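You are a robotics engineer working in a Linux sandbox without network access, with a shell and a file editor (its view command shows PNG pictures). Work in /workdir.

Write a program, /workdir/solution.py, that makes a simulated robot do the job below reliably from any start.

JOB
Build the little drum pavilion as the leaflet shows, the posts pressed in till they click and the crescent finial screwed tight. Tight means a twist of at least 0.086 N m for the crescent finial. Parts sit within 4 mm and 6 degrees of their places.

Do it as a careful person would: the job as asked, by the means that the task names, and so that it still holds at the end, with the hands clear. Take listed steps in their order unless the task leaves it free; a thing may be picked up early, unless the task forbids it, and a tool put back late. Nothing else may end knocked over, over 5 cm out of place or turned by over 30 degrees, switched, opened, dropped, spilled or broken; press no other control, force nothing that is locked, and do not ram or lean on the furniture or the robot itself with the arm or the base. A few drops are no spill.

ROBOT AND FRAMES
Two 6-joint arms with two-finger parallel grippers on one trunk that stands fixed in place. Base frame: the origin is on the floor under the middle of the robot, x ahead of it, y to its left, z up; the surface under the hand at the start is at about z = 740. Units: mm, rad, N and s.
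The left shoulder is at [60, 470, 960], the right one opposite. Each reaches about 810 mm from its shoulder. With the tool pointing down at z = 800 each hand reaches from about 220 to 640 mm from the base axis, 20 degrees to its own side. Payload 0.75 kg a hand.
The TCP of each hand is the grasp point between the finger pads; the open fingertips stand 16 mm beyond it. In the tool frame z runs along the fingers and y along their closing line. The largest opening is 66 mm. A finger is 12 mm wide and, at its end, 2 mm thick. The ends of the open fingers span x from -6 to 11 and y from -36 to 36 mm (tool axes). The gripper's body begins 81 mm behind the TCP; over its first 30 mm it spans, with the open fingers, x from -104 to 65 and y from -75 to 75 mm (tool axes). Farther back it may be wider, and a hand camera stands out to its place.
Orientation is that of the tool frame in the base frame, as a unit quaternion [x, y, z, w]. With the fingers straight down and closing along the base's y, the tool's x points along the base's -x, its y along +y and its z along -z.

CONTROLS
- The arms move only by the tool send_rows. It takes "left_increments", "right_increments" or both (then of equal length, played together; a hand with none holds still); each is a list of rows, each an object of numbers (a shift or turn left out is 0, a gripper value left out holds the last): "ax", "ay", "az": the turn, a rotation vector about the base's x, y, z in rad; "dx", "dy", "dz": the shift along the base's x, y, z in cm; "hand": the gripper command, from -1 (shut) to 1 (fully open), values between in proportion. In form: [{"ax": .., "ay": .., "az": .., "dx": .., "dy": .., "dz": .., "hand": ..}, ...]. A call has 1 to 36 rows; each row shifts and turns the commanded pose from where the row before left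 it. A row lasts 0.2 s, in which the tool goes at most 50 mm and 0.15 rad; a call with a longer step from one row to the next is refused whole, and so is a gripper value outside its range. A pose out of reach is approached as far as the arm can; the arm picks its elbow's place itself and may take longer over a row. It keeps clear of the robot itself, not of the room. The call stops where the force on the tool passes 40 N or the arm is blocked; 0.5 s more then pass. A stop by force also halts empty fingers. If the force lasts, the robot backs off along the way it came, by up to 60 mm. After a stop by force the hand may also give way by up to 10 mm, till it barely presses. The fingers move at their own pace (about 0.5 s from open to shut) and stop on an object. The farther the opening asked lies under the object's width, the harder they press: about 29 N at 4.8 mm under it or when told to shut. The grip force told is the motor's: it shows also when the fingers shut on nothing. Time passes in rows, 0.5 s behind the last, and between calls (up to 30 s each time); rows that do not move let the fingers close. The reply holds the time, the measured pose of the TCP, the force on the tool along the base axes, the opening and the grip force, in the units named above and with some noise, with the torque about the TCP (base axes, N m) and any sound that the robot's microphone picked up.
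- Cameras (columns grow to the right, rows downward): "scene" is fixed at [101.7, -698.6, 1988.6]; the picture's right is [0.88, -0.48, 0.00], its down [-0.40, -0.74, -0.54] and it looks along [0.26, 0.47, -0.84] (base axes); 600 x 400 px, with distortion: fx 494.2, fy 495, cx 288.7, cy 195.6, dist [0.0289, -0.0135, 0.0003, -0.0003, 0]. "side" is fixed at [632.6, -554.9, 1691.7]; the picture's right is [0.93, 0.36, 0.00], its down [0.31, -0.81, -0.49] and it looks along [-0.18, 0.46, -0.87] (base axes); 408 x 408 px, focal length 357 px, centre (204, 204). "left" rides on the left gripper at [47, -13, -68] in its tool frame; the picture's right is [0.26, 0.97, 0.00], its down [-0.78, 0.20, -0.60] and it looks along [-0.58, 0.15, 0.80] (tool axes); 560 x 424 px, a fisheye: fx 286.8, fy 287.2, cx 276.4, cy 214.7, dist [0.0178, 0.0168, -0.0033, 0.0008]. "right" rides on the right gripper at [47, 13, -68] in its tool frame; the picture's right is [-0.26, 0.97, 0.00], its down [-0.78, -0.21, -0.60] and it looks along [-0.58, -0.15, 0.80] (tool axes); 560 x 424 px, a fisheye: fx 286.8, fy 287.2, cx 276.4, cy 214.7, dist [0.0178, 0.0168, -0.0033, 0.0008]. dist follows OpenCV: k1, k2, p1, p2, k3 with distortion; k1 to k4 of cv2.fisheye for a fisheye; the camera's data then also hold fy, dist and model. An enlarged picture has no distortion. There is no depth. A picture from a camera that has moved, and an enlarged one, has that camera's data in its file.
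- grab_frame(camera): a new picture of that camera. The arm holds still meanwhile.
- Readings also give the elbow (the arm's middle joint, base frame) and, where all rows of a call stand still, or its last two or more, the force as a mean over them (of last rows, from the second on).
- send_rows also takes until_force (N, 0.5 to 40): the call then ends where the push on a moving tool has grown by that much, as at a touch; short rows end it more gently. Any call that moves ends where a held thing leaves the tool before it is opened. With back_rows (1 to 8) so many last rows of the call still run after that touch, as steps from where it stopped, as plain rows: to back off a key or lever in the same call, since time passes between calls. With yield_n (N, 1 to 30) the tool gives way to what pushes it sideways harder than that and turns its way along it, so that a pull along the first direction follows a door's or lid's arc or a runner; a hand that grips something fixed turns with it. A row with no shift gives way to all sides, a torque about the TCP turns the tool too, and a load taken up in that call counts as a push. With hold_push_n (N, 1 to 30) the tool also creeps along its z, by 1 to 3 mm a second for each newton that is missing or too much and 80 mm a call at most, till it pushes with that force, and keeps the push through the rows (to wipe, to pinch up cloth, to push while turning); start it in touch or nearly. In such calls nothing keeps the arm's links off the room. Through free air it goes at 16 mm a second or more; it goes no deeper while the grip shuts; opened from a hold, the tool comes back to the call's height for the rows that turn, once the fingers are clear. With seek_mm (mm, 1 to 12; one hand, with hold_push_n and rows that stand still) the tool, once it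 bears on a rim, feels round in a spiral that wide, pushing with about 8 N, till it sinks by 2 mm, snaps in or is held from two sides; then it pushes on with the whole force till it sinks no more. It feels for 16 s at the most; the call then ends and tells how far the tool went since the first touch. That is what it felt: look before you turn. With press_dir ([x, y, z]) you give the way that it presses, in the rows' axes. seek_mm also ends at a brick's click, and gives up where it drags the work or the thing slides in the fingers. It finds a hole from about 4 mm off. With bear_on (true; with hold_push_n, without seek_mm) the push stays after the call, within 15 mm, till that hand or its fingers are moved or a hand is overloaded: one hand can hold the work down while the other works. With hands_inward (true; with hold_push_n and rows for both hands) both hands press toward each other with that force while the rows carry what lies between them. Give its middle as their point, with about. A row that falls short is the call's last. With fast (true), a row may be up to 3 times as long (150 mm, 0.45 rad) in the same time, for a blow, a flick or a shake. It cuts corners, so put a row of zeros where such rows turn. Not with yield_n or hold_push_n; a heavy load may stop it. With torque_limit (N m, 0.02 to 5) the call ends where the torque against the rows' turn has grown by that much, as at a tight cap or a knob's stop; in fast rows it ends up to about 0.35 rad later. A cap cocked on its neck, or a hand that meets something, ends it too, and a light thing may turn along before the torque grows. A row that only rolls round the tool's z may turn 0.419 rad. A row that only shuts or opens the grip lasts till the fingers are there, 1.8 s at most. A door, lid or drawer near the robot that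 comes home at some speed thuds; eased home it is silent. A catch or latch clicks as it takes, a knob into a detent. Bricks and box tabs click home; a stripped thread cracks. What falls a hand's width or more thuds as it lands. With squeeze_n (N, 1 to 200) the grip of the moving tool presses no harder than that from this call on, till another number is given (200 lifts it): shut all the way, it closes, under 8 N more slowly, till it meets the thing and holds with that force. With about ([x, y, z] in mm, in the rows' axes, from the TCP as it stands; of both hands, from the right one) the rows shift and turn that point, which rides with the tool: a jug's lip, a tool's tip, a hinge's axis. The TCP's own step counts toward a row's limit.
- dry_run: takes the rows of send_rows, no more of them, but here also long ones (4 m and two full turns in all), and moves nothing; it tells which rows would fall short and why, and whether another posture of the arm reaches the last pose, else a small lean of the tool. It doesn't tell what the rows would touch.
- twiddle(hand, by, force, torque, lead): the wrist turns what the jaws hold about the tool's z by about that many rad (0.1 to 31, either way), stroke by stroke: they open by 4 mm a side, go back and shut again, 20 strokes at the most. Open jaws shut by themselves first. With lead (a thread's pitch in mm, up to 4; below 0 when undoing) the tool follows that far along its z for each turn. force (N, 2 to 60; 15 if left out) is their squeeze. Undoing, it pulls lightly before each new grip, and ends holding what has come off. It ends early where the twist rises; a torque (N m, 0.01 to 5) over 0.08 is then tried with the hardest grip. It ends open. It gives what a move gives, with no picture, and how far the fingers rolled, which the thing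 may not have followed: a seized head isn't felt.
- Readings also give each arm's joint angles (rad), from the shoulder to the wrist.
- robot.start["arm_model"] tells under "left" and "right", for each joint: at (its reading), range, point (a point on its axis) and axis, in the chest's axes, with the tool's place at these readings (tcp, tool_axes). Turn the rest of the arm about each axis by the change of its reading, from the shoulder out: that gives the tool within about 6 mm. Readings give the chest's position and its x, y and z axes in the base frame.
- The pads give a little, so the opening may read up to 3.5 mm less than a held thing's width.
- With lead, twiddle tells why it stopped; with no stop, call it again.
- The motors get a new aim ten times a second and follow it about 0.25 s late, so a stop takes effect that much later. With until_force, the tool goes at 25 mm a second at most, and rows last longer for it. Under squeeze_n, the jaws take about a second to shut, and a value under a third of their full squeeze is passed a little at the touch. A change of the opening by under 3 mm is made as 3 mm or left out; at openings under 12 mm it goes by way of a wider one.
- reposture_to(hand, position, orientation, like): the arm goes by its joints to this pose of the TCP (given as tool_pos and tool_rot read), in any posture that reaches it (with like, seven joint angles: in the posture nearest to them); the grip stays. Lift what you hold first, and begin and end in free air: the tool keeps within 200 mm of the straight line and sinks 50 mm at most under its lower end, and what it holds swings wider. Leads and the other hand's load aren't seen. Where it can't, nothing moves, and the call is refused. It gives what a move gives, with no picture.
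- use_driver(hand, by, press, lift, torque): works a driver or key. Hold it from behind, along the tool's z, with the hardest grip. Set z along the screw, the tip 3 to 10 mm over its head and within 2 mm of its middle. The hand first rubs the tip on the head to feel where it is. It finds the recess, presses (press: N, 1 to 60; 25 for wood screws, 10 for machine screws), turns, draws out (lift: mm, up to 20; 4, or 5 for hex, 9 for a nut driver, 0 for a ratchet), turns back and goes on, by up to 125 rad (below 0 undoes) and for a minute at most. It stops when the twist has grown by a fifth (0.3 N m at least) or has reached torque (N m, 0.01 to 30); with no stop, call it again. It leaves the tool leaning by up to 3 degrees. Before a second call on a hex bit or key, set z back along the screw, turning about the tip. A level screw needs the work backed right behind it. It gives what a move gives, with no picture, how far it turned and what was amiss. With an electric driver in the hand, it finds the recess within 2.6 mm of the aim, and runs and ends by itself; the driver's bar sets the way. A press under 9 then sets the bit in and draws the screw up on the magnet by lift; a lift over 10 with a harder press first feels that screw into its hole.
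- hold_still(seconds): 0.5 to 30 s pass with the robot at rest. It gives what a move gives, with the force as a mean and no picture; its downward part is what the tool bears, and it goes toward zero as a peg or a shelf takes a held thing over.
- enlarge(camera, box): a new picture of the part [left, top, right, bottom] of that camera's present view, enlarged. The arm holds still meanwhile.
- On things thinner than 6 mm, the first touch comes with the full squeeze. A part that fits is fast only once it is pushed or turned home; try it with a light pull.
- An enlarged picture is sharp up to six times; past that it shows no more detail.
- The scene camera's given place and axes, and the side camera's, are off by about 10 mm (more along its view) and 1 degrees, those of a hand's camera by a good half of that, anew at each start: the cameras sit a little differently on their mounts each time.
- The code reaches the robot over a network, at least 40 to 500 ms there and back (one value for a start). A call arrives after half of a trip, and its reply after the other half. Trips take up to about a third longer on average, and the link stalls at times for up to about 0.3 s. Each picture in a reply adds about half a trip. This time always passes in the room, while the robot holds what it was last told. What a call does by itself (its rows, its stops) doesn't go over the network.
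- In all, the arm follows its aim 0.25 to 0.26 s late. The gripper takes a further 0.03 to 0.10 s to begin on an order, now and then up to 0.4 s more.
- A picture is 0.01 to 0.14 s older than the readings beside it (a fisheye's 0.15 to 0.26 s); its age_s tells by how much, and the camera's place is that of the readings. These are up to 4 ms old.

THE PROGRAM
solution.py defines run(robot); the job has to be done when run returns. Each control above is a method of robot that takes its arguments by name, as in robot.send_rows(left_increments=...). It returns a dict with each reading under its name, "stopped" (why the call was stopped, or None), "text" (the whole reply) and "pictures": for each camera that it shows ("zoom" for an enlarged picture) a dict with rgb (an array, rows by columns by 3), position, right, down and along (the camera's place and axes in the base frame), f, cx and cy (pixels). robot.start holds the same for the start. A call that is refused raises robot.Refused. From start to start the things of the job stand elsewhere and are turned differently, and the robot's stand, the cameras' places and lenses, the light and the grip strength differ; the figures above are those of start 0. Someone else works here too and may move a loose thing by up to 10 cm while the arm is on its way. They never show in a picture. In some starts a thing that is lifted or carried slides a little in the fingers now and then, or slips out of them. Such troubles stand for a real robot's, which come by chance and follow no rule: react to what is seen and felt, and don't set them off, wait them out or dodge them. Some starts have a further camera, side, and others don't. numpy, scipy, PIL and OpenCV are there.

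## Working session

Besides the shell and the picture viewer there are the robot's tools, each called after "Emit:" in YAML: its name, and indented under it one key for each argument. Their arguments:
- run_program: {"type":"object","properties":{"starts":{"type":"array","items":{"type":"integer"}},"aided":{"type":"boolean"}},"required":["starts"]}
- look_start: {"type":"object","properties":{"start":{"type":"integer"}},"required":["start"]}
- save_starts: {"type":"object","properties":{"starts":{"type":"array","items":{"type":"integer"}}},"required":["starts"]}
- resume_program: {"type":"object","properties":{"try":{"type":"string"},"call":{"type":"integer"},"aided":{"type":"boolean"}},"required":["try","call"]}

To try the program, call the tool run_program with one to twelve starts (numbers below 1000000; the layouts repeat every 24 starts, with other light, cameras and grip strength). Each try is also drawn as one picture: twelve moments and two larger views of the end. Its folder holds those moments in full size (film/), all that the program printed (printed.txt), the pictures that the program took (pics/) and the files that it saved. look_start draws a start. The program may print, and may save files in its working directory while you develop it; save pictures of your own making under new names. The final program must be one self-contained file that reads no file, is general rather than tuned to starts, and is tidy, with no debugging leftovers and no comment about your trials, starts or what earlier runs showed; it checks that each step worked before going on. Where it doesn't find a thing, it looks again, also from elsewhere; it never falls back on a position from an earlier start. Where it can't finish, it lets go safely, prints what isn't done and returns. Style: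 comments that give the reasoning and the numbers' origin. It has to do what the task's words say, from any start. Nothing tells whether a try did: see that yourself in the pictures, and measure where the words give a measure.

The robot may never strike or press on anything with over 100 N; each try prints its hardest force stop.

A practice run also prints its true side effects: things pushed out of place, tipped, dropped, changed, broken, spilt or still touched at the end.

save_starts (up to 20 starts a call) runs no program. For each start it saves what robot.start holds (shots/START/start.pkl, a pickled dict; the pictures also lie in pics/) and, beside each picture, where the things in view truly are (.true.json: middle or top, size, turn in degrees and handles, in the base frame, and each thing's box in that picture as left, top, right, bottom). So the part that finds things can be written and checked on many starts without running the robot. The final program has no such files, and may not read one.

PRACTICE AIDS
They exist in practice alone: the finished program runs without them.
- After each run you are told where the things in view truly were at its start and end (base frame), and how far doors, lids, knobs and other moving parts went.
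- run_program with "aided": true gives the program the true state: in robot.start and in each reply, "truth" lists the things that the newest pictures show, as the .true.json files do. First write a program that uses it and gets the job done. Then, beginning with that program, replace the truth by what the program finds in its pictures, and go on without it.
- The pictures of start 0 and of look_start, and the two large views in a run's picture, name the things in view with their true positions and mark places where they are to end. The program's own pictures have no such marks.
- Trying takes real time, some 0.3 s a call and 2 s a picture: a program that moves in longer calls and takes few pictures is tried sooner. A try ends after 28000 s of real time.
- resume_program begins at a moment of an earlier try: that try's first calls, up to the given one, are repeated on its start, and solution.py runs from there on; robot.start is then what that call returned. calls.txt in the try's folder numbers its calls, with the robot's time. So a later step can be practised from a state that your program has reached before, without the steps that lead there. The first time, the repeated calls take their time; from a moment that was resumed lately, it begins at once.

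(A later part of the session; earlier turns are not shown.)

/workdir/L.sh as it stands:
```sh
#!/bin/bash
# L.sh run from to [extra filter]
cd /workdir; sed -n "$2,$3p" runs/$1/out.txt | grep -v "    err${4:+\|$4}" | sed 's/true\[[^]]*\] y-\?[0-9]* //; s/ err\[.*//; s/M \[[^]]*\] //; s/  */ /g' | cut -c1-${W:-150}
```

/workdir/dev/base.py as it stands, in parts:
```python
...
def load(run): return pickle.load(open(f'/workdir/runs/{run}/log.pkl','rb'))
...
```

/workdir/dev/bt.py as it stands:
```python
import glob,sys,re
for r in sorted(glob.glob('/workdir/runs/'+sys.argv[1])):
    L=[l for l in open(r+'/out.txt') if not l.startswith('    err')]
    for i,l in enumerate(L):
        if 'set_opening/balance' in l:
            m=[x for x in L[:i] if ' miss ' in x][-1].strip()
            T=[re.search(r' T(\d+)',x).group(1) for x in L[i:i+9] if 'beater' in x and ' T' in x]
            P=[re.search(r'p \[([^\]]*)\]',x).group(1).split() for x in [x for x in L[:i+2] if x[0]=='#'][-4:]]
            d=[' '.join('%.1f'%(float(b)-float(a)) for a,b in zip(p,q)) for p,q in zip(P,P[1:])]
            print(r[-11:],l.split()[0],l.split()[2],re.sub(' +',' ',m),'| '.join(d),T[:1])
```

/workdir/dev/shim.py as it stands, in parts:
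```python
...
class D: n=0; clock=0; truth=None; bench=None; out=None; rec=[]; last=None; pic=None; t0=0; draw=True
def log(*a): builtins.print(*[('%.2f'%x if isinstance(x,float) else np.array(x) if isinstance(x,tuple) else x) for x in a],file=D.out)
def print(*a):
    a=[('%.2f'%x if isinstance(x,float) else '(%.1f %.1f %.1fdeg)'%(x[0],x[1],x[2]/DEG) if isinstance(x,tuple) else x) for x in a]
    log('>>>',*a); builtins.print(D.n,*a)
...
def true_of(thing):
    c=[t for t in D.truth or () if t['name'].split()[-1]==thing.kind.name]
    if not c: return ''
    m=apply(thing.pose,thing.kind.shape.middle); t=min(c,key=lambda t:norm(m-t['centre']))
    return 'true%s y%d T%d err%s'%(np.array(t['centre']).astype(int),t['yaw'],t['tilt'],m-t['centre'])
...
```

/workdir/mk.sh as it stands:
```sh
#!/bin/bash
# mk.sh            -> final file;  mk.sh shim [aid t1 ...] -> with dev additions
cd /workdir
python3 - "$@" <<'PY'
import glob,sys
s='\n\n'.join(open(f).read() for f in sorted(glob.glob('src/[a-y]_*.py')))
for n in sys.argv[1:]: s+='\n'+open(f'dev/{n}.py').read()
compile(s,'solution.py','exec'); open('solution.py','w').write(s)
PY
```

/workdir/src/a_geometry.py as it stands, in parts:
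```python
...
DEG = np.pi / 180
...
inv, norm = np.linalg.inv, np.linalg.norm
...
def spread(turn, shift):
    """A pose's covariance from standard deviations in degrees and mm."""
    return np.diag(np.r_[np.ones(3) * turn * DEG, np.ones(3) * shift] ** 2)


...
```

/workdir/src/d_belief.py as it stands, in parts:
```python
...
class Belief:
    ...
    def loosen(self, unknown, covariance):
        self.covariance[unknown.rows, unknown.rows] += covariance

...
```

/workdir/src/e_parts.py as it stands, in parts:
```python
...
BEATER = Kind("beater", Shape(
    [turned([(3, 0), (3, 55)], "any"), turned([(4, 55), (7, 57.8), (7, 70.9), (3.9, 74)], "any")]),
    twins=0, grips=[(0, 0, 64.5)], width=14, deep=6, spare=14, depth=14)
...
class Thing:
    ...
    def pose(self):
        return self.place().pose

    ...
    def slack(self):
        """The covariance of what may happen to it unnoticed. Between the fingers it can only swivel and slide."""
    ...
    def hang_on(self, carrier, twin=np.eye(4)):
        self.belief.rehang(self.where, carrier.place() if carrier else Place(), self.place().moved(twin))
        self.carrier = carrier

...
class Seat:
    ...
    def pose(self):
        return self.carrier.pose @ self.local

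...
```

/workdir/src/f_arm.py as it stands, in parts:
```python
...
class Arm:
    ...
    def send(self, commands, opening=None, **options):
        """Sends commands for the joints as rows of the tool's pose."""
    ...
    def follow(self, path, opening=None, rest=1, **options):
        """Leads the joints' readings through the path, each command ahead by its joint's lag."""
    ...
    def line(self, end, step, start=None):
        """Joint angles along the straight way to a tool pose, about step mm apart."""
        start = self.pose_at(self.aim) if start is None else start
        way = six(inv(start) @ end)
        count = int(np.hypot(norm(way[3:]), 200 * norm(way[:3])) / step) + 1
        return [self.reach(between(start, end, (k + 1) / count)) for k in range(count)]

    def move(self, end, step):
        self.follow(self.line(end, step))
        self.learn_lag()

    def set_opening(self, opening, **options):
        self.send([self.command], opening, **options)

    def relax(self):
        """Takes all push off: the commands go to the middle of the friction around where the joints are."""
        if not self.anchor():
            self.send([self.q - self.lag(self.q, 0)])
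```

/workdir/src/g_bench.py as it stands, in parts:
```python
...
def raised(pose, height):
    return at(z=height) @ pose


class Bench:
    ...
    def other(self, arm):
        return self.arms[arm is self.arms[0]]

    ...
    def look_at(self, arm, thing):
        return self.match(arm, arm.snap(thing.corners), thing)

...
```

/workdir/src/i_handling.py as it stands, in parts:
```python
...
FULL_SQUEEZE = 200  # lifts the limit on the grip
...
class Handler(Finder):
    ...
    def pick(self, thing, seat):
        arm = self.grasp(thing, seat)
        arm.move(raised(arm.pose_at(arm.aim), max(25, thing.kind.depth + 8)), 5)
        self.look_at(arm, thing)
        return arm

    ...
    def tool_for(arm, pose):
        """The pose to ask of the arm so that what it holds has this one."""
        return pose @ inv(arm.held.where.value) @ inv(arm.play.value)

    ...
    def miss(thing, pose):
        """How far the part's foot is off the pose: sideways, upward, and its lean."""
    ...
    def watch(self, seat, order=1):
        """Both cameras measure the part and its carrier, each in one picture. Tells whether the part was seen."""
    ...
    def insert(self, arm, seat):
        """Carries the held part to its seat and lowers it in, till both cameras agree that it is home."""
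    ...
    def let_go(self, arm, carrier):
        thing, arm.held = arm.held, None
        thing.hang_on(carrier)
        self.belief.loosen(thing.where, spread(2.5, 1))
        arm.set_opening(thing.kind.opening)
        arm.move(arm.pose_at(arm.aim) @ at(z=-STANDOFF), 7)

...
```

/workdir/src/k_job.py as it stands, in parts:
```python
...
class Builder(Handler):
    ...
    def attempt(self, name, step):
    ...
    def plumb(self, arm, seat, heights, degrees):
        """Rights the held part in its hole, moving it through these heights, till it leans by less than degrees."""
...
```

```bash
cd /workdir; python3 dev/bt.py '031*' | cut -c5-; n=$(grep -n ">>> put in a post" runs/031_start5/out.txt | sed -n 1p | cut -d: -f1); sed -n "$((n-13)),$((n+22))p" runs/031_start5/out.txt | grep -v "    err\|base ok" | sed 's/M \[[^]]*\] //; s/  */ /g' | cut -c1-200
```

```text
start17 #202 l miss 1.8 0.3 [ 0.2 -0.4 1.1 1.5 1.0 0.3] 0.1 -0.3 -0.1| 0.0 -0.1 -0.2| 0.4 0.7 0.2 ['8']
start17 #225 r miss 0.6 0.1 [-0.0 -0.0 1.3 -0.3 -0.6 0.1] 0.0 0.0 0.1| 0.2 0.2 -0.2| -0.7 -0.2 0.1 ['7']
start17 #250 r miss 0.3 0.3 [-0.4 -0.5 0.5 -0.3 -0.0 0.3] 0.0 0.2 0.0| 0.4 -0.7 0.1| -0.5 0.6 0.1 ['5']
start17 #272 r miss 0.6 0.5 [-0.1 0.2 -0.1 0.3 0.5 0.5] 0.1 0.1 0.0| -0.3 0.3 0.1| 0.4 -0.7 0.1 ['5']
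start17 #297 r miss 0.7 0.8 [-0.5 0.2 0.8 -0.3 0.6 0.8] -0.9 -0.6 -0.3| 0.1 0.9 0.0| 0.9 -0.2 0.0 ['7']
start19 #257 l miss 0.9 0.1 [-0.2 0.0 0.3 0.8 0.3 0.1] 0.1 0.2 0.1| 0.3 0.2 0.1| -0.2 -0.7 0.2 ['2']
start19 #290 l miss 1.1 0.2 [-0.2 -0.2 0.4 0.9 0.6 0.2] 0.0 0.1 0.1| -0.1 0.1 0.0| 0.0 0.1 0.1 ['4']
start19 #312 l miss 1.2 0.5 [-0.4 -0.3 -0.1 -0.9 -0.7 0.5] 0.1 -0.1 0.0| 0.0 0.0 0.0| -0.1 0.0 0.0 ['0']
start26 #217 l miss 1.5 0.3 [-0.3 0.0 0.2 -1.1 -1.1 0.3] -0.1 0.0 0.2| 0.2 0.1 -0.7| 0.0 -0.1 0.0 ['0']
start26 #260 l miss 1.1 0.2 [-0.3 0.5 -0.3 -0.9 -0.6 0.2] 0.0 -0.1 -0.1| 0.0 -0.1 0.1| 0.0 0.0 0.1 ['0']
start27 #232 l miss 0.2 0.2 [-0.5 0.2 0.1 0.2 -0.1 0.2] -0.1 0.2 0.0| 0.0 -0.1 0.1| 0.0 0.0 0.1 ['6']
start27 #256 l miss 1.2 0.2 [ 0.2 -0.1 0.6 1.1 0.5 0.2] 0.0 -0.4 -0.2| 0.1 -0.1 0.1| 0.0 0.0 0.0 ['0']
start27 #296 l miss 0.5 0.2 [-0.0 0.2 0.2 0.1 0.5 0.2] 0.0 -0.1 -0.1| -0.1 -0.1 0.1| -0.2 -0.1 0.0 ['2']
start27 #318 l miss 0.5 0.2 [-0.5 0.3 0.1 0.2 0.4 0.2] 0.1 -0.2 0.0| -0.2 -0.1 0.0| -0.2 -0.1 0.1 ['0']
start28 #223 l miss 0.6 0.3 [-0.3 0.5 -0.1 -0.2 -0.6 0.3] -0.1 0.1 0.5| -0.4 -0.1 0.5| 1.1 -0.2 0.0 ['0']
start28 #259 l miss 0.2 0.1 [-0.3 0.6 -0.1 -0.1 -0.1 0.1] -0.1 -0.2 0.0| 0.2 -0.2 0.1| 0.4 0.4 0.0 ['0']
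start32 #253 l miss 0.9 0.3 [-0.0 -0.1 0.2 0.8 -0.4 0.3] 0.1 0.0 0.0| 0.5 0.2 0.5| -0.5 -0.8 -0.1 ['8']
start32 #279 r miss 0.6 -0.1 [-0.7 -0.5 0.1 -0.5 -0.2 -0.1] -0.1 -0.7 0.0| -0.4 0.5 0.1| -0.4 0.3 0.0 ['0']
start32 #312 l miss 0.0 0.0 [ 0.1 -0.3 0.5 0.0 0.0 0.0] -0.1 0.2 0.0| 0.5 -0.6 0.2| 0.9 -0.3 0.0 ['0']
start33 #211 l miss 0.5 0.1 [ 0.2 -0.4 0.1 0.4 0.3 0.1] 0.1 -0.1 0.0| 0.5 0.1 0.3| -0.7 0.0 -0.1 ['9']
start33 #237 r miss 1.0 0.6 [-0.4 0.2 0.3 1.0 -0.1 0.6] -0.2 0.0 -0.2| 0.0 0.1 0.1| 0.1 -0.1 0.0 ['2']
start33 #259 r miss 1.1 0.3 [-0.1 0.5 0.3 -0.9 0.7 0.3] 0.0 0.0 0.0| 0.0 0.3 0.1| -0.1 -0.3 0.0 ['0']
start33 #295 l miss 0.8 0.4 [-0.5 0.3 0.2 -0.3 0.8 0.4] 0.0 -0.1 0.1| 0.0 0.0 0.1| 0.0 0.0 0.1 ['0']
start38 #223 l miss 0.8 0.3 [ 0.0 0.5 -0.2 -0.6 0.6 0.3] -0.4 0.2 0.0| 0.6 -0.3 0.2| -0.6 -0.4 -0.9 ['0']
start38 #259 l miss 0.9 0.1 [ 0.4 0.0 0.1 -0.7 -0.6 0.1] 0.2 -0.1 0.0| -0.1 -0.1 0.0| -0.3 -0.1 0.0 ['0']
_start5 #210 l miss 1.1 0.0 [-0.2 -0.2 -0.2 0.8 0.8 0.0] -0.2 -0.2 0.0| 0.1 -0.1 -0.3| -0.1 0.4 0.8 ['0']
_start5 #246 l miss 0.5 0.3 [-0.5 0.1 -0.1 0.0 -0.5 0.3] 0.4 -0.5 0.1| -0.5 0.1 0.0| 0.3 -0.5 0.2 ['0']
_start6 #207 l miss 0.7 0.5 [-0.2 0.2 -0.1 0.4 0.6 0.5] 0.0 0.2 -0.4| 0.1 0.0 0.2| 0.1 0.0 0.1 ['0']
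_start6 #250 l miss 0.5 0.2 [ 0.5 -0.2 -0.1 -0.1 -0.5 0.2] 0.0 -0.2 0.0| -0.5 0.4 0.0| 0.5 -0.3 0.1 ['0']
 miss 0.9 1.2 [ 0.0 0.1 -0.3 0.5 0.7 1.2]
#306 t403 l press/fill 4 p [ 285.1 -126.8 861.7] F [ 1.8 -5.9 12.3] o 12.6 22.8 
 miss 0.5 -2.4 [ 0.1 -0.1 -0.1 0.3 0.4 -2.4]
#307 t405 l press/fill 4 p [ 283.7 -123.5 856.1] F [-0.5 -0.7 13.3] o 12.6 22.7 
 miss 6.1 -7.9 [-1.2 0.6 0.2 -3.2 -5.2 -7.9]
#308 t406 l anchor/relax 0 p [ 283.6 -123.7 856.5] F [ 0.0 -1.6 1.7] o 12.6 23.4 
#309 t407 l set_opening/let_go 1 p [ 282.9 -124.0 856.3] F [ 0.7 -3.8 0.1] o 29.7 0.0 
#310 t409 l move/let_go 9 p [ 274.8 -107.3 898.2] F [ 3.2 -10.9 -1.4] o 29.7 0.1 
 v311 l post ok 0.87/210/2.1 d [-0.7 0.5 -0.3 1.1 1.8 2.0] true[ 287 -125 822] y-148 T0 err[ 0.7 2.6 -6.7]
 v312 r post ok 0.66/166/2.4 0.72/182/0.9 d [ 1.2 -0.5 -0.2 0.6 2.1 0.6] true[ 287 -125 822] y-148 T0 err[ 1.0 2.3 -6.1]
>>> put in a post: the post didn't click
#313 t412 l move/back_off 10 p [265.1 -92.4 939.0] F [ 2.4 -10.9 -0.6] o 29.7 0.1 
 miss 1.7 -5.1 [-0.7 0.5 -0.2 -1.0 -1.4 -5.1]
#314 t414 r anchor/grasp 0 p [ 373.4 -322.6 882.7] F [ 0.9 -0.4 -1.5] o 66.0 0.1 
#315 t418 l go/park 18 p [ 353.4 300.6 1069.6] F [ 3.1 -1.8 -1.0] o 65.7 0.0 
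#316 t422 r go/grasp 16 p [ 286.3 -145.2 989.4] F [ 0.8 0.5 -2.2] o 25.5 0.0 
 v317 r post NO 0.48/84/1.3 0.39/54/1.7 d [-0.0 0.0 -0.0 -0.0 0.0 0.0] true[ 287 -125 822] y-148 T0 err[ 1.0 2.3 -6.1]
 v318 r post NO 0.46/76/1.3 0.39/54/1.7 d [-0.0 0.0 -0.0 -0.0 0.0 0.0] true[ 287 -125 822] y-148 T0 err[ 1.0 2.3 -6.1]
>>> put in a post: the post isn't where it was
#319 t424 l go/park 5 p [ 353.1 300.9 1069.9] F [ 1.3 -0.7 -1.3] o 65.7 0.0 
#320 t427 r go/park 11 p [ 347.8 -308.4 1068.7] F [-0.7 0.4 -2.6] o 65.4 0.1 
#321 t430 r go/overview 11 p [ 253.9 -147.8 1106.8] F [-2.7 -5.6 -4.2] o 65.4 0.2 
 seek v323 r base found 3s 0.79/0.73 0.56/0.00 0.82/0.82 0.57/0.00 0.23/0.11 0.55/0.00 0.18/0.26 0.20/0.07 0.81/0.74/3.3* 0.80/0.80/3.3* 0.74/0.70/3.3* [ -0.0 0.0 -117.4 354.8 -73.8 766.0] true[355 -7
 seek v326 r post LOST 1s 1.00/1.00 0.23/0.48 1.00/1.00 0.76/0.85 0.39/0.49 0.43/0.57 0.20/0.45 0.67/0.74 0.54/0.62/1.0* 0.55/0.62/1.3* 0.59/0.74/2.3* 0.53/0.63/4.2* 0.53/0.64/3.4* 0.54/0.60/4.3* 0.39
#327 t437 r go/overview 8 p [ 190.4 -199.5 1108.7] F [1.4 4.7 4.5] o 65.4 0.0 
 seek v329 r post found 1s 1.00/1.00 0.91/1.00 0.41/0.79 0.76/0.88 1.00/1.00 0.17/0.53 0.55/0.60 0.44/0.61 1.00/1.00/4.4* 1.00/1.00/4.5* 0.99/1.00/4.4* [ -0.1 -0.4 8.4 353.1 -157.0 752.7] true[ 351 -1
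```

```bash
cd /workdir && cat dev/t6.py; cat runs/029*/printed.txt | cut -c1-150 | sort -k2,3 | head -60
```

```text
def tilt_of(t): return true_of(t).split('T')[1][:2].strip()
def trial(robot):
    b=Builder(robot); D.draw=False
    for k in (0,2): b.attempt(*b.steps[k])
    for seat in b.seats[4:6]:
        t=seat.thing=next(t for t in b.things if t.kind is BEATER and t.carrier is b.racks)
        seat.aside=(0,0,0)
        arm=b.pick(t,seat.pose); b.insert(arm,seat); out=[]
        for mode in 'ABCDEABCDE':
            z={'A':1.5,'B':1.5,'C':-.7,'D':-.7,'E':1.5}[mode]
            for k in range(4):
                arm.move(b.tool_for(arm,raised(seat.pose,z+4)),3)
                arm.follow(arm.line(b.tool_for(arm,raised(seat.pose,z)),2))
                b.belief.loosen(t.where,t.slack()/8); b.watch(seat)
                m=b.miss(t,seat.pose)
                if m[2]<1.2*DEG: break
            before=tilt_of(t); grip=inv(t.where.value)
            if mode in 'CD': arm.relax()
            if mode in 'BC': arm.set_opening(15.6)
            if mode in 'DE':
                for o in (10.8,14,17.2): arm.set_opening(o)
            arm.held=None; t.hang_on(b.base); arm.set_opening(34)
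            b.belief.loosen(t.where,spread((4,4,0),(.7,.7,1.5))); b.watch(seat)
            out.append('%s%d:%.1f/%.1f/%s>%.1f/%s'%(mode,k,m[1],m[2]/DEG,before,b.miss(t,seat.pose)[2]/DEG,tilt_of(t)))
            log('RESULT',out[-1],(inv(arm.pose)@t.pose)[:2,2]/DEG-(inv(arm.pose)@seat.pose)[:2,2]/DEG)
            arm.move(t.pose@grip,3); arm.set_opening(0,squeeze_n=FULL_SQUEEZE)
            arm.held=t; t.hang_on(arm); b.belief.loosen(t.where,spread(.5,.6)+t.slack()/8); b.watch(seat)
        print(' '.join(out)); b.let_go(arm,b.base)
373 A0:0.6/0.9/1>2.2/2 B1:1.0/0.2/0>2.3/3 C0:0.2/0.1/0>2.2/2 D0:0.2/0.5/1>0.2/0 E0:2.2/0.4/0>0.4/0 A0:2.7/0.5/1>5.1/5 B0:1.4/0.5/1>0.3/0 C0:0.3/0.3/0>
204 A0:1.0/0.4/1>0.9/1 B0:2.5/0.1/0>8.6/9 C0:0.3/0.3/1>0.6/0 D0:0.3/0.2/0>0.4/0 E0:1.8/0.3/0>0.2/0 A0:1.6/0.3/0>8.1/8 B0:1.2/0.4/0>0.5/0 C0:0.3/0.4/1>
214 A0:1.8/0.3/0>1.3/1 B0:2.3/0.3/0>0.2/0 C0:0.4/0.3/0>0.4/0 D0:0.3/0.3/0>7.6/8 E0:0.4/0.6/1>0.7/0 A0:2.1/0.2/0>7.8/8 B0:0.4/0.5/0>0.3/0 C2:0.3/0.7/1>
361 A0:2.6/0.6/1>6.3/7 B0:2.0/1.1/1>8.7/9 C0:0.2/0.8/1>0.1/0 D0:0.2/0.2/0>0.6/0 E0:2.4/0.3/1>2.1/3 A0:1.4/0.4/1>2.0/2 B0:0.7/0.6/1>7.3/7 C0:0.1/0.9/1>
194 Traceback (most recent call last): | File "solution.py", line 1768, in run | File "solution.py", line 1817, in trial | File "solution.py", line 96
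79 Traceback (most recent call last): | File "solution.py", line 1768, in run | File "solution.py", line 1817, in trial | File "solution.py", line 967
```

```bash
cd /workdir && python3 -c "import mujoco" 2>&1 | tail -1; for r in runs/029*; do echo $r; grep RESULT $r/out.txt | awk -F'>' '{split($2,a,"/"); if (a[1]>1.5) print}' | cut -c8-; done; grep -h "beater" runs/031_start17/out.txt | head -2 | cut -c1-200; python3 - <<'E'
import pickle
R=pickle.load(open('/workdir/runs/031_start17/rec.pkl','rb'))
for n in range(196,232):
    r=R[n][2]
    if isinstance(r,dict) and r.get('truth'):
        for t in r['truth']:
            if 'beater' in t['name'] and t['centre'][1]<0: print(n,R[n][0],r['clock'],{k:v for k,v in t.items() if k in('centre','tilt','yaw','foot_top_z')})
E
```

```text
runs/029_start0
A0:3.5/0.2/0>7.8/8 [-3.7  5.7]
runs/029_start10
B0:2.5/0.1/0>8.6/9 [-7.5  0.7]
A0:1.6/0.3/0>8.1/8 [ 2.5 -7.7]
D0:0.2/0.2/0>9.5/10 [-0.4 -9.4]
E0:2.7/0.7/1>7.9/8 [-7.0 -0.7]
A0:2.6/0.6/1>6.3/7 [-5.4 -2.9]
B0:2.0/1.1/1>8.7/9 [-1.4 -8.5]
E0:2.4/0.3/1>2.1/3 [ 1.8 -1.1]
A0:1.4/0.4/1>2.0/2 [ 1.0 -1.7]
B0:0.7/0.6/1>7.3/7 [-4.2 -5.8]
runs/029_start13
D0:0.4/0.4/1>8.9/9 [-8.5  0.7]
D0:0.3/0.4/0>8.0/9 [-7.7 -0.1]
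runs/029_start3
D0:0.3/0.3/0>7.6/8 [7.3 1.6]
A0:2.1/0.2/0>7.8/8 [7.5 1.6]
E0:0.4/0.6/0>7.4/9 [ 7.2 -0.9]
A0:0.6/0.9/1>2.2/2 [1.5 1.5]
B1:1.0/0.2/0>2.3/3 [ 2.2 -0.6]
C0:0.2/0.1/0>2.2/2 [ 2.2 -0.2]
A0:2.7/0.5/1>5.1/5 [ 3.4 -3.8]
D0:0.2/0.2/0>6.7/7 [ 6.5 -1.5]
E0:0.2/0.6/1>2.4/3 [ 2.4 -0.2]
STEP put in a beater 167 t239
  v170 l beater ok 0.94/198/0.9 d [-0.0  0.0 -0.3  0.8 -2.1  0.9] true[521 110 785] y-89 T0 err[-0.3 -3.5  0.1]Traceback (most recent call last):
  File "<stdin>", line 7, in <module>
KeyError: 'clock'
```

```bash
cd /workdir && grep -h -A12 Traceback runs/029*/out.txt | grep -v "^  " | cut -c1-200 | head; cat > dev/t7.py <<'E'
MODES='CFGHI'
def tilt_of(t): return (true_of(t)+'T?').split('T')[1][:2].strip()
def release(b,arm,seat,mode):
    soft=lambda n: arm.send([arm.command]*3,0,squeeze_n=n)
    t=seat.thing
    arm.follow(arm.line(b.tool_for(arm,raised(seat.pose,3)),2.5))
    if mode=='H': soft(2)
    if mode=='I': soft(1)
    b.plumb(arm,seat,(3,-1.5 if mode in 'HI' else -.7),.9)
    if mode in 'CF': arm.relax()
    if mode in 'FG': soft(2)
    o=arm.opening; arm.held=None
    if mode!='H': arm.set_opening(15.6)
    return o
def trial(robot):
    b=Builder(robot); D.draw=False; res={m:[] for m in MODES}
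    for k in (0,2): b.attempt(*b.steps[k])
    for seat in b.seats[4:6]:
        t=seat.thing=next(t for t in b.things if t.kind is BEATER and t.carrier is b.racks)
        arm=b.pick(t,seat.pose); b.insert(arm,seat); grip=inv(t.where.value)
        for mode in MODES*3:
            try: o=release(b,arm,seat,mode)
            except Setback as e: print(mode,str(e)[-60:]); break
            t.hang_on(b.base); arm.set_opening(34,squeeze_n=200); arm.send([arm.command]*8)
            b.belief.loosen(t.where,spread((4,4,0),(.7,.7,1.5))); b.watch(seat)
            res[mode].append(tilt_of(t))
            log('RESULT',mode,o,tilt_of(t),b.miss(t,seat.pose)[2]/DEG,(inv(arm.pose)@t.pose)[:2,2]/DEG-(inv(arm.pose)@seat.pose)[:2,2]/DEG)
            arm.move(t.pose@grip,3); arm.set_opening(0,squeeze_n=FULL_SQUEEZE)
            arm.held=t; t.hang_on(arm); b.belief.loosen(t.where,spread(.5,.6)+t.slack()/8); b.look_at(b.other(arm),t)
        arm.held=t; b.let_go(arm,b.base)
    print(' | '.join(m+' '+' '.join(v) for m,v in res.items()))
E
./mk.sh shim t7
```

```text
Traceback (most recent call last):
--
>>> Traceback (most recent call last): | File "solution.py", line 1768, in run | File "solution.py", line 1817, in trial | File "solution.py", line 967, in move | File "solution.py", line 964, in line
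real 1798087719.07 242.96 cpu 38.37
--
Traceback (most recent call last):
--
>>> Traceback (most recent call last): | File "solution.py", line 1768, in run | File "solution.py", line 1817, in trial | File "solution.py", line 967, in move | File "solution.py", line 964, in line
real 1798087720.88 462.02 cpu 57.29
```

Emit:
run_program:
  starts: [17,27,33,11]
  aided: true

```text
start 17: the program ran to its end; ended at 766 s after 621 calls; force stops 0; side effects: none; picture: runs/032_start17/film.png
truly, at the start (base frame, mm): drum stand base middle [418.0, -82.0, 753.0], turned -98.0 degrees; drum cradle middle [517.0, 285.0, 783.0], turned -89.0 degrees; drum cradle middle [519.0, 225.0, 783.0], turned -89.0 degrees; little drum middle [405.0, 258.0, 774.0], turned -89.0 degrees; front plaque middle [403.0, 137.0, 768.0], turned -89.0 degrees; drum beater middle [520.0, 160.0, 785.0], turned -89.0 degrees; drum beater middle [521.0, 110.0, 785.0], turned -89.0 degrees; roof beam middle [348.0, -339.0, 754.0], turned 91.0 degrees; roof beam middle [394.0, -401.0, 754.0], turned -103.0 degrees; little roof middle [563.0, -391.0, 794.0], turned -95.0 degrees; little dome middle [419.0, -243.0, 758.0], turned 161.0 degrees; dark post middle [615.0, 292.0, 819.0], turned -89.0 degrees; dark post middle [616.0, 237.0, 819.0], turned -89.0 degrees; dark post middle [617.0, 182.0, 819.0], turned -89.0 degrees; dark post middle [618.0, 127.0, 819.0], turned -89.0 degrees; crescent finial middle [459.0, -355.0, 765.0], turned -124.0 degrees
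truly, at the end (base frame, mm): drum stand base middle [374.0, -77.0, 753.0], turned -110.0 degrees; drum cradle middle [517.0, 285.0, 783.0], turned -89.0 degrees; drum cradle middle [519.0, 225.0, 783.0], turned -89.0 degrees; little drum middle [405.0, 258.0, 774.0], turned -89.0 degrees; front plaque middle [403.0, 137.0, 768.0], turned -89.0 degrees; drum beater middle [350.0, 35.0, 789.0], turned -113.0 degrees; drum beater middle [283.0, -150.0, 789.0], turned -124.0 degrees; roof beam middle [348.0, -339.0, 754.0], turned 91.0 degrees; roof beam middle [394.0, -401.0, 754.0], turned -103.0 degrees; little roof middle [563.0, -391.0, 794.0], turned -95.0 degrees; little dome middle [419.0, -243.0, 758.0], turned 161.0 degrees; dark post middle [615.0, 292.0, 819.0], turned -89.0 degrees; dark post middle [616.0, 237.0, 819.0], turned -89.0 degrees; dark post middle [617.0, 182.0, 819.0], turned -89.0 degrees; dark post middle [618.0, 127.0, 819.0], turned -89.0 degrees; crescent finial middle [459.0, -355.0, 765.0], turned -124.0 degrees
621 C 3 4 0 0 0 0 | F 4 8 5 0 7 0 | G 0 9 0 5 4 0 | H 4 11 0 3 2 0 | I 4 1 3 0 0 0

start 27: the program ran to its end; ended at 667 s after 594 calls; force stops 0; side effects: none; picture: runs/032_start27/film.png
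truly, at the start (base frame, mm): drum stand base middle [409.0, 27.0, 753.0], turned 94.0 degrees; drum cradle middle [517.0, 385.0, 783.0], turned -87.0 degrees; drum cradle middle [520.0, 325.0, 783.0], turned -87.0 degrees; little drum middle [373.0, 405.0, 774.0], turned 148.0 degrees; front plaque middle [407.0, 234.0, 768.0], turned -87.0 degrees; drum beater middle [524.0, 260.0, 785.0], turned -87.0 degrees; drum beater middle [526.0, 210.0, 785.0], turned -87.0 degrees; roof beam middle [337.0, -199.0, 754.0], turned -110.0 degrees; roof beam middle [402.0, -276.0, 754.0], turned -90.0 degrees; little roof middle [565.0, -276.0, 794.0], turned -90.0 degrees; little dome middle [455.0, -226.0, 761.0], turned -90.0 degrees; dark post middle [614.0, 396.0, 819.0], turned -87.0 degrees; dark post middle [617.0, 341.0, 819.0], turned -87.0 degrees; dark post middle [620.0, 286.0, 819.0], turned -87.0 degrees; dark post middle [623.0, 231.0, 819.0], turned -87.0 degrees; crescent finial middle [452.0, -313.0, 765.0], turned -142.0 degrees
truly, at the end (base frame, mm): drum stand base middle [361.0, 18.0, 753.0], turned -112.0 degrees; drum cradle middle [517.0, 385.0, 783.0], turned -87.0 degrees; drum cradle middle [520.0, 325.0, 783.0], turned -87.0 degrees; little drum middle [373.0, 405.0, 774.0], turned 148.0 degrees; front plaque middle [407.0, 234.0, 768.0], turned -87.0 degrees; drum beater middle [342.0, 130.0, 789.0], turned -97.0 degrees; drum beater middle [269.0, -52.0, 789.0], turned -111.0 degrees; roof beam middle [342.0, -202.0, 754.0], turned -119.0 degrees; roof beam middle [402.0, -276.0, 754.0], turned -90.0 degrees; little roof middle [565.0, -276.0, 794.0], turned -90.0 degrees; little dome middle [455.0, -226.0, 761.0], turned -90.0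 degrees; dark post middle [614.0, 396.0, 819.0], turned -87.0 degrees; dark post middle [617.0, 341.0, 819.0], turned -87.0 degrees; dark post middle [620.0, 286.0, 819.0], turned -87.0 degrees; dark post middle [623.0, 231.0, 819.0], turned -87.0 degrees; crescent finial middle [452.0, -313.0, 765.0], turned -142.0 degrees
594 C 1 7 7 5 9 1 | F 0 9 0 2 3 11 | G 0 8 7 0 0 9 | H 1 7 5 0 0 9 | I 10 6 0 0 1 0

start 33: the program ran to its end; ended at 859 s after 624 calls; force stops 0; side effects: none; picture: runs/032_start33/film.png
truly, at the start (base frame, mm): drum stand base middle [488.0, -42.0, 753.0], turned -91.0 degrees; drum cradle middle [530.0, 340.0, 783.0], turned -87.0 degrees; drum cradle middle [533.0, 280.0, 783.0], turned -87.0 degrees; little drum middle [419.0, 309.0, 774.0], turned -87.0 degrees; front plaque middle [420.0, 189.0, 768.0], turned -87.0 degrees; drum beater middle [536.0, 215.0, 785.0], turned -87.0 degrees; drum beater middle [539.0, 165.0, 785.0], turned -87.0 degrees; roof beam middle [355.0, -251.0, 754.0], turned 94.0 degrees; roof beam middle [404.0, -335.0, 754.0], turned -88.0 degrees; little roof middle [567.0, -331.0, 794.0], turned -88.0 degrees; little dome middle [449.0, -220.0, 761.0], turned -47.0 degrees; dark post middle [627.0, 350.0, 819.0], turned -87.0 degrees; dark post middle [630.0, 295.0, 819.0], turned -87.0 degrees; dark post middle [633.0, 240.0, 819.0], turned -87.0 degrees; dark post middle [635.0, 185.0, 819.0], turned -87.0 degrees; crescent finial middle [458.0, -348.0, 765.0], turned -13.0 degrees
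truly, at the end (base frame, mm): drum stand base middle [379.0, -29.0, 753.0], turned -120.0 degrees; drum cradle middle [530.0, 340.0, 783.0], turned -87.0 degrees; drum cradle middle [533.0, 280.0, 783.0], turned -87.0 degrees; little drum middle [419.0, 309.0, 774.0], turned -87.0 degrees; front plaque middle [420.0, 189.0, 768.0], turned -87.0 degrees; drum beater middle [374.0, 89.0, 789.0], turned -120.0 degrees; drum beater middle [277.0, -84.0, 789.0], turned -137.0 degrees; roof beam middle [355.0, -251.0, 754.0], turned 94.0 degrees; roof beam middle [404.0, -335.0, 754.0], turned -88.0 degrees; little roof middle [567.0, -331.0, 794.0], turned -88.0 degrees; little dome middle [449.0, -220.0, 761.0], turned -47.0 degrees; dark post middle [627.0, 350.0, 819.0], turned -87.0 degrees; dark post middle [630.0, 295.0, 819.0], turned -87.0 degrees; dark post middle [633.0, 240.0, 819.0], turned -87.0 degrees; dark post middle [635.0, 185.0, 819.0], turned -87.0 degrees; crescent finial middle [458.0, -348.0, 765.0], turned -13.0 degrees
624 C 6 9 0 5 8 3 | F 0 8 0 8 1 0 | G 0 9 0 8 1 8 | H 0 8 3 3 8 0 | I 5 2 0 0 8 7

start 11: the program ran to its end; ended at 702 s after 554 calls; force stops 0; side effects: none; picture: runs/032_start11/film.png
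truly, at the start (base frame, mm): drum stand base middle [445.0, -46.0, 753.0], turned 146.0 degrees; drum cradle middle [459.0, 332.0, 783.0], turned -89.0 degrees; drum cradle middle [460.0, 272.0, 783.0], turned -89.0 degrees; little drum middle [330.0, 368.0, 774.0], turned -140.0 degrees; front plaque middle [345.0, 185.0, 768.0], turned -89.0 degrees; drum beater middle [462.0, 207.0, 785.0], turned -89.0 degrees; drum beater middle [463.0, 157.0, 785.0], turned -89.0 degrees; roof beam middle [286.0, -317.0, 754.0], turned 100.0 degrees; roof beam middle [342.0, -341.0, 754.0], turned -88.0 degrees; little roof middle [504.0, -335.0, 794.0], turned -88.0 degrees; little dome middle [393.0, -289.0, 761.0], turned -88.0 degrees; dark post middle [556.0, 339.0, 819.0], turned -89.0 degrees; dark post middle [558.0, 284.0, 819.0], turned -89.0 degrees; dark post middle [559.0, 229.0, 819.0], turned -89.0 degrees; dark post middle [560.0, 174.0, 819.0], turned -89.0 degrees; crescent finial middle [393.0, -330.0, 765.0], turned 1.0 degrees
truly, at the end (base frame, mm): drum stand base middle [349.0, -9.0, 753.0], turned -90.0 degrees; drum cradle middle [459.0, 332.0, 783.0], turned -89.0 degrees; drum cradle middle [460.0, 272.0, 783.0], turned -89.0 degrees; little drum middle [330.0, 368.0, 774.0], turned -140.0 degrees; front plaque middle [345.0, 185.0, 768.0], turned -89.0 degrees; drum beater middle [290.0, 89.0, 789.0], turned -134.0 degrees; drum beater middle [287.0, -108.0, 789.0], turned -120.0 degrees; roof beam middle [286.0, -317.0, 754.0], turned 100.0 degrees; roof beam middle [342.0, -341.0, 754.0], turned -88.0 degrees; little roof middle [504.0, -335.0, 794.0], turned -88.0 degrees; little dome middle [393.0, -289.0, 761.0], turned -88.0 degrees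; dark post middle [556.0, 339.0, 819.0], turned -89.0 degrees; dark post middle [558.0, 284.0, 819.0], turned -89.0 degrees; dark post middle [559.0, 229.0, 819.0], turned -89.0 degrees; dark post middle [560.0, 174.0, 819.0], turned -89.0 degrees; crescent finial middle [393.0, -330.0, 765.0], turned 1.0 degrees
554 C 0 0 7 10 8 0 | F 0 5 7 0 8 7 | G 1 0 7 0 0 0 | H 1 8 0 10 0 0 | I 0 0 1 3 7 0
```

```bash
cd /workdir && grep -h RESULT runs/032*/out.txt | awk '$4>1{printf "%s %s %s %s %s %s; ", $2,$3,$4,$6,$7,$8}' | sed 's/\[ /[/g'; echo; n=$(grep -n "RESULT I" runs/032_start27/out.txt | sed -n 1p | cut -d: -f1); W=130 ./L.sh 032_start27 $((n-22)) $((n)) "base ok"
```

```text
F 13.30 5 [4.2 0.4] ; H 13.30 8 [5.9 -5.4]; C 12.20 7 [-4.7 -0.2] ; F 13.30 7 [-3.5 -0.9] ; G 13.30 7 [-5.1 -0.4] ; C 12.60 10 [-9.0 2.5] ; H 13.30 10 [7.9 -2.3]; I 13.60 3 [1.8 1.2] ; C 12.60 8 [7.0 -0.1]; F 13.30 8 [7.2 0.1] ; I 13.60 7 [3.3 -5.4]; F 13.30 7 [6.5 1.4] ; C 12.80 3 [2.1 -2.1]; F 13.40 4 [-2.2 -0.3] ; H 13.40 4 [3.1 -2.4]; I 13.80 4 [4.2 0.5] ; C 12.50 4 [2.8 2.4] ; F 13.40 8 [7.8 -0.3]; G 13.40 9 [-6.3 1.5] ; H 13.40 11 [-6.9 2.6] ; F 13.40 5 [-2.8 -0.9] ; I 13.40 3 [-0.9 -1.8] ; G 13.10 5 [4.9 -0.4]; H 13.40 3 [-2.9 -1.1] ; F 13.40 7 [5.5 -3.5]; G 13.40 4 [-4.2 1.4] ; H 13.40 2 [-1.3 1.8] ; I 13.20 10 [-7.6 -0.1] ; C 12.40 7 [-3.6 -3.4] ; F 13.20 9 [-6.7 -0.6] ; G 13.20 8 [-6.1 1.9] ; H 13.20 7 [-3.7 -3.6] ; I 13.20 6 [3.3 4.9] ; C 12.40 7 [7.2 -2.7]; G 13.20 7 [7.1 0.9] ; H 13.20 5 [3.8 3.9] ; C 12.60 5 [-2.0 4.2] ; F 13.40 2 [-2.1 0.8] ; C 12.40 9 [8.5 -0.6]; F 13.20 3 [-3.6 0.2] ; F 13.20 11 [6.9 2.2] ; G 13.20 9 [8.8 0.3] ; H 13.20 9 [8.1 0.1] ; C 12.30 6 [5.0 2.1] ; I 13.20 5 [-4.3 -0.7] ; C 12.30 9 [-9.2 1.0] ; F 13.20 8 [-8.8 -0.6] ; G 13.20 9 [7.6 -0.3]; H 13.20 8 [-0.4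 7.9] ; I 13.20 2 [-0.6 2.2] ; H 13.20 3 [0.4 -2.2]; C 12.50 5 [4.2 -0.7]; F 13.40 8 [7.0 -1.4]; G 13.40 8 [7.5 0.3] ; H 13.40 3 [-0.3 -3.0] ; C 12.50 8 [2.4 7.1] ; H 13.40 8 [3.4 6.6] ; I 13.60 8 [-7.2 -0.5] ; C 12.30 3 [-0.6 3.2] ; G 13.20 8 [7.0 1.0] ; I 13.20 7 [6.5 -0.4]; 
#140 t173 l plumb/release 2 p [268.2 -60.1 825.8] F [ 2.1 -6.7 -3.4] o 13.2 3.1 
#141 t174 l plumb/release 4 p [268.7 -59.6 822.5] F [-1.5 2.9 3.4] o 13.2 3.3 
 v142 l beater ok 0.91/180/0.7 d [ 0.9 -1.3 -0.1 1.7 1.1 0.4] T1
 v143 r beater ok 0.96/142/0.5 d [-0.6 0.4 -0.0 -0.4 -0.6 -0.3] T1
 miss 1.3 0.2 [ 0.2 -0.9 -0.2 0.7 1.1 0.2]
#144 t177 l plumb/release 5 p [268.7 -59.0 824.9] F [-2.6 10.0 1.1] o 13.2 2.7 
#145 t178 l plumb/release 4 p [267.6 -58.9 822.3] F [-1.6 3.6 3.2] o 13.2 3.2 
 v146 l beater ok 0.98/200/0.5 d [-0.1 -0.3 0.0 0.4 -0.0 0.4] T0
 v147 r beater ok 0.99/143/0.3 d [ 0.1 0.0 -0.2 -0.0 0.0 -0.0] T0
 miss 1.1 0.1 [-0.1 -0.1 -0.2 -0.7 -0.8 0.1]
#148 t180 l set_opening/release 1 p [267.7 -59.7 819.7] F [-0.8 4.6 1.0] o 14.3 0.1 
#149 t181 l set_opening/trial 1 p [267.7 -60.0 819.3] F [ 1.4 -3.8 1.6] o 34.2 0.1 
#150 t183 l trial/run 8 p [267.5 -59.5 818.8] F [ 1.7 -2.2 1.5] o 34.2 0.0 
 v151 l beater ok 0.98/244/2.0 d [-5.3 5.8 0.0 0.1 1.1 2.3] T10
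 v152 r beater ok 0.94/175/0.5 d [-0.1 0.0 -0.1 -0.2 -0.3 0.1] T10
 miss 0.8 0.1 [-5.5 5.5 -0.3 0.4 0.6 0.1]
RESULT I 13.20 10 7.78 [-7.6 -0.1]
```

```bash
cd /workdir && for s in 6 27 28; do f=runs/031_start$s/out.txt; n=$(grep -n "set_opening/grasp" $f | tail -1 | cut -d: -f1); echo S$s; head -$n $f | grep "finial " | grep -v ">>>\|STEP" | head -8 | sed 's/ [0-9.]*\/[0-9.]* / /g; s/ [0-9.]*\/[0-9.]* / /g; s/  */ /g' | cut -c1-170; done; grep " beam " runs/031_start28/out.txt | head -6 | sed 's/ [0-9.]*\/[0-9.]* / /g; s/ [0-9.]*\/[0-9.]* / /g; s/  */ /g' | cut -c1-170
```

```text
S6
 seek v27 r finial found 1s 0.68/0.75 0.00/0.00 0.88/0.97/0.7* 0.90/0.97/0.7* 0.90/0.97/0.7* [ 0.4 0.2 176.5 454.1 -231.6 747.0] true[ 456 -226 765] y-4 T0 err[-1.8 -5.6 
 v525 r finial ok 0.98/196/0.5 d [-0.2 0.1 -0.8 -0.2 0.4 -0.0] true[ 456 -226 765] y-4 T0 err[-3.7 -2.3 0.3]
 v527 r finial ok 0.98/194/0.7 d [-0.0 0.1 -0.1 -0.5 -0.8 0.2] true[ 456 -226 765] y-4 T0 err[-3.5 -2.0 0.3]
 v529 r finial NO 0.00/0/0.0 0.00/0/0.0 d [ 0.0 -0.0 0.0 -0.0 0.0 0.0] true[ 419 -286 765] y-17 T0 err[33.5 58.0 0.3]
 v530 r finial NO 0.00/0/0.0 0.00/0/0.0 d [ 0.0 -0.0 0.0 -0.0 0.0 0.0] true[ 419 -286 765] y-17 T0 err[33.5 58.0 0.3]
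 seek v536 r finial found 1s 0.97/0.98/0.9* 0.97/0.98/0.9* 0.97/0.98/0.9* [ 1.6 -0.7 163.5 415.2 -287.2 747.4] true[ 419 -286 765] y-17 T0 err[-3.5 -1.4 -0.4]
 v539 r finial ok 0.96/190/0.8 d [ 0.1 0.0 -0.9 -1.6 -0.1 0.1] true[ 419 -286 765] y-17 T0 err[-2.8 -2.2 0.2]
 v541 r finial ok 0.93/183/0.4 d [ 0.0 -0.0 -0.1 -0.3 -0.2 -0.3] true[ 419 -286 765] y-17 T0 err[-2.6 -2.2 0.2]
S27
 seek v28 r finial found 1s 0.00/0.00 0.00/0.00 0.75/0.75/1.4* 0.76/0.76/1.4* 0.75/0.75/1.4* [ -1.3 0.1 -171.1 452.8 -314.1 745.6] true[ 452 -313 765] y-142 T0 err[ 1.1 -
 v588 r finial NO 0.48/77/0.4 0.35/41/0.5 d [ 0.0 0.0 0.0 -0.0 0.0 0.0] true[ 452 -313 765] y-142 T0 err[ 5.2 -2.7 0.2]
 v589 r finial NO 0.40/65/0.5 0.35/41/0.5 d [ 0.0 0.0 0.0 -0.0 0.0 0.0] true[ 452 -313 765] y-142 T0 err[ 5.2 -2.7 0.2]
 seek v594 r finial found 1s 0.86/0.97 0.62/0.65/0.9* 0.66/0.69/1.0* 0.66/0.69/1.0* [ -0.6 -0.4 -172.2 456.6 -316.2 746.3] true[ 452 -313 765] y-142 T0 err[ 4.8 -3.1 -1.6
 v597 r finial NO 0.35/42/0.6 0.34/41/0.7 d [ 0.0 0.0 -0.0 0.0 0.0 0.0] true[ 452 -313 765] y-142 T0 err[ 4.2 -3.2 0.1]
 v598 r finial NO 0.34/41/0.8 0.31/36/0.4 d [ 0.0 0.0 -0.0 0.0 0.0 0.0] true[ 452 -313 765] y-142 T0 err[ 4.2 -3.2 0.1]
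 seek v603 r finial found 1s 0.76/0.96 0.98/0.98/0.8* 0.98/0.98/0.8* 0.98/0.98/0.8* [ 0.1 0.2 37.6 456.1 -316.3 747.4] true[ 452 -313 765] y-142 T0 err[ 4.2 -3.3 -0.4]
 v606 r finial ok 0.99/95/0.6 d [ 0.2 -0.0 0.5 0.3 -0.1 -0.6] true[ 452 -313 765] y-142 T0 err[ 4.9 -3.4 0.1]
S28
 seek v28 r finial found 1s 0.44/0.51 0.00/0.00 0.75/0.78/1.0* 0.75/0.77/1.0* 0.74/0.76/0.9* [ -0.8 -0.8 -170.1 405.5 -348.8 745.7] true[ 411 -345 765] y-140 T0 err[-5.4 
 v540 r finial ok 0.56/83/0.2 0.41/44/0.5 d [-0.1 0.0 -0.4 0.2 0.2 0.2] true[ 411 -345 765] y-140 T0 err[-8.1 2.9 0.3]
 v542 r finial NO 0.50/88/0.4 0.38/56/0.7 d [-0.0 -0.0 0.0 0.0 0.0 0.0] true[ 411 -345 765] y-140 T0 err[-8.1 2.9 0.3]
 v543 r finial NO 0.47/84/0.3 0.48/86/0.6 d [-0.0 -0.0 0.0 0.0 0.0 0.0] true[ 411 -345 765] y-140 T0 err[-8.1 2.9 0.3]
 seek v548 r finial found 1s 0.96/1.00 0.77/0.77/1.0* 0.62/0.63/0.9* 0.77/0.77/1.0* [ -1.2 0.0 -170.2 403.2 -342.7 747.2] true[ 411 -345 765] y-140 T0 err[-7.5 2.3 -0.6]
 v551 r finial ok 0.57/82/0.5 0.55/81/0.2 d [ 0.1 -0.2 0.0 0.4 -0.4 0.2] true[ 411 -345 765] y-140 T0 err[-8.3 2.8 0.2]
 v553 r finial NO 0.47/84/0.2 0.48/85/0.2 d [-0.0 0.0 0.0 0.0 0.0 0.0] true[ 411 -345 765] y-140 T0 err[-8.3 2.8 0.2]
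 v554 r finial NO 0.47/83/0.2 0.34/44/0.6 d [-0.0 0.0 0.0 0.0 0.0 0.0] true[ 411 -345 765] y-140 T0 err[-8.3 2.8 0.2]
 seek v25 r beam found 1s 0.00/0.00 0.69/0.86 0.98/0.99/0.9* 0.96/0.99/0.9* 0.96/0.99/0.9* [ -1.3 -1.0 86.0 292.4 -332.4 745.0] true[ 297 -329 754] y-94 T0 err[-4.8 -3.4 
 seek v26 r beam found 1s 0.76/0.40 0.44/0.38 0.93/0.98/1.0* 0.93/0.97/0.9* 0.93/0.98/1.0* [ -1.4 -1.8 86.8 347.6 -281.3 744.0] true[ 352 -277 754] y-93 T0 err[-4.7 -4.3 
STEP put in a beam 405 t543
 v408 r beam ok 0.99/213/1.3 d [ 0.7 0.2 0.2 0.6 0.1 -0.2] true[ 297 -329 754] y-94 T0 err[-8.2 2.6 0.5]
 v410 r beam ok 0.80/127/0.5 0.82/113/1.1 d [ 0.2 0.1 -0.0 -0.2 -0.1 -0.0] true[ 297 -329 754] y-94 T0 err[-8.1 2.5 0.5]
 v412 r beam ok 0.83/129/0.5 0.83/131/0.3 d [ 0.0 -0.1 -0.1 0.4 0.3 0.4] true[ 297 -329 754] y-94 T0 err[-8.2 2.7 0.6]
```

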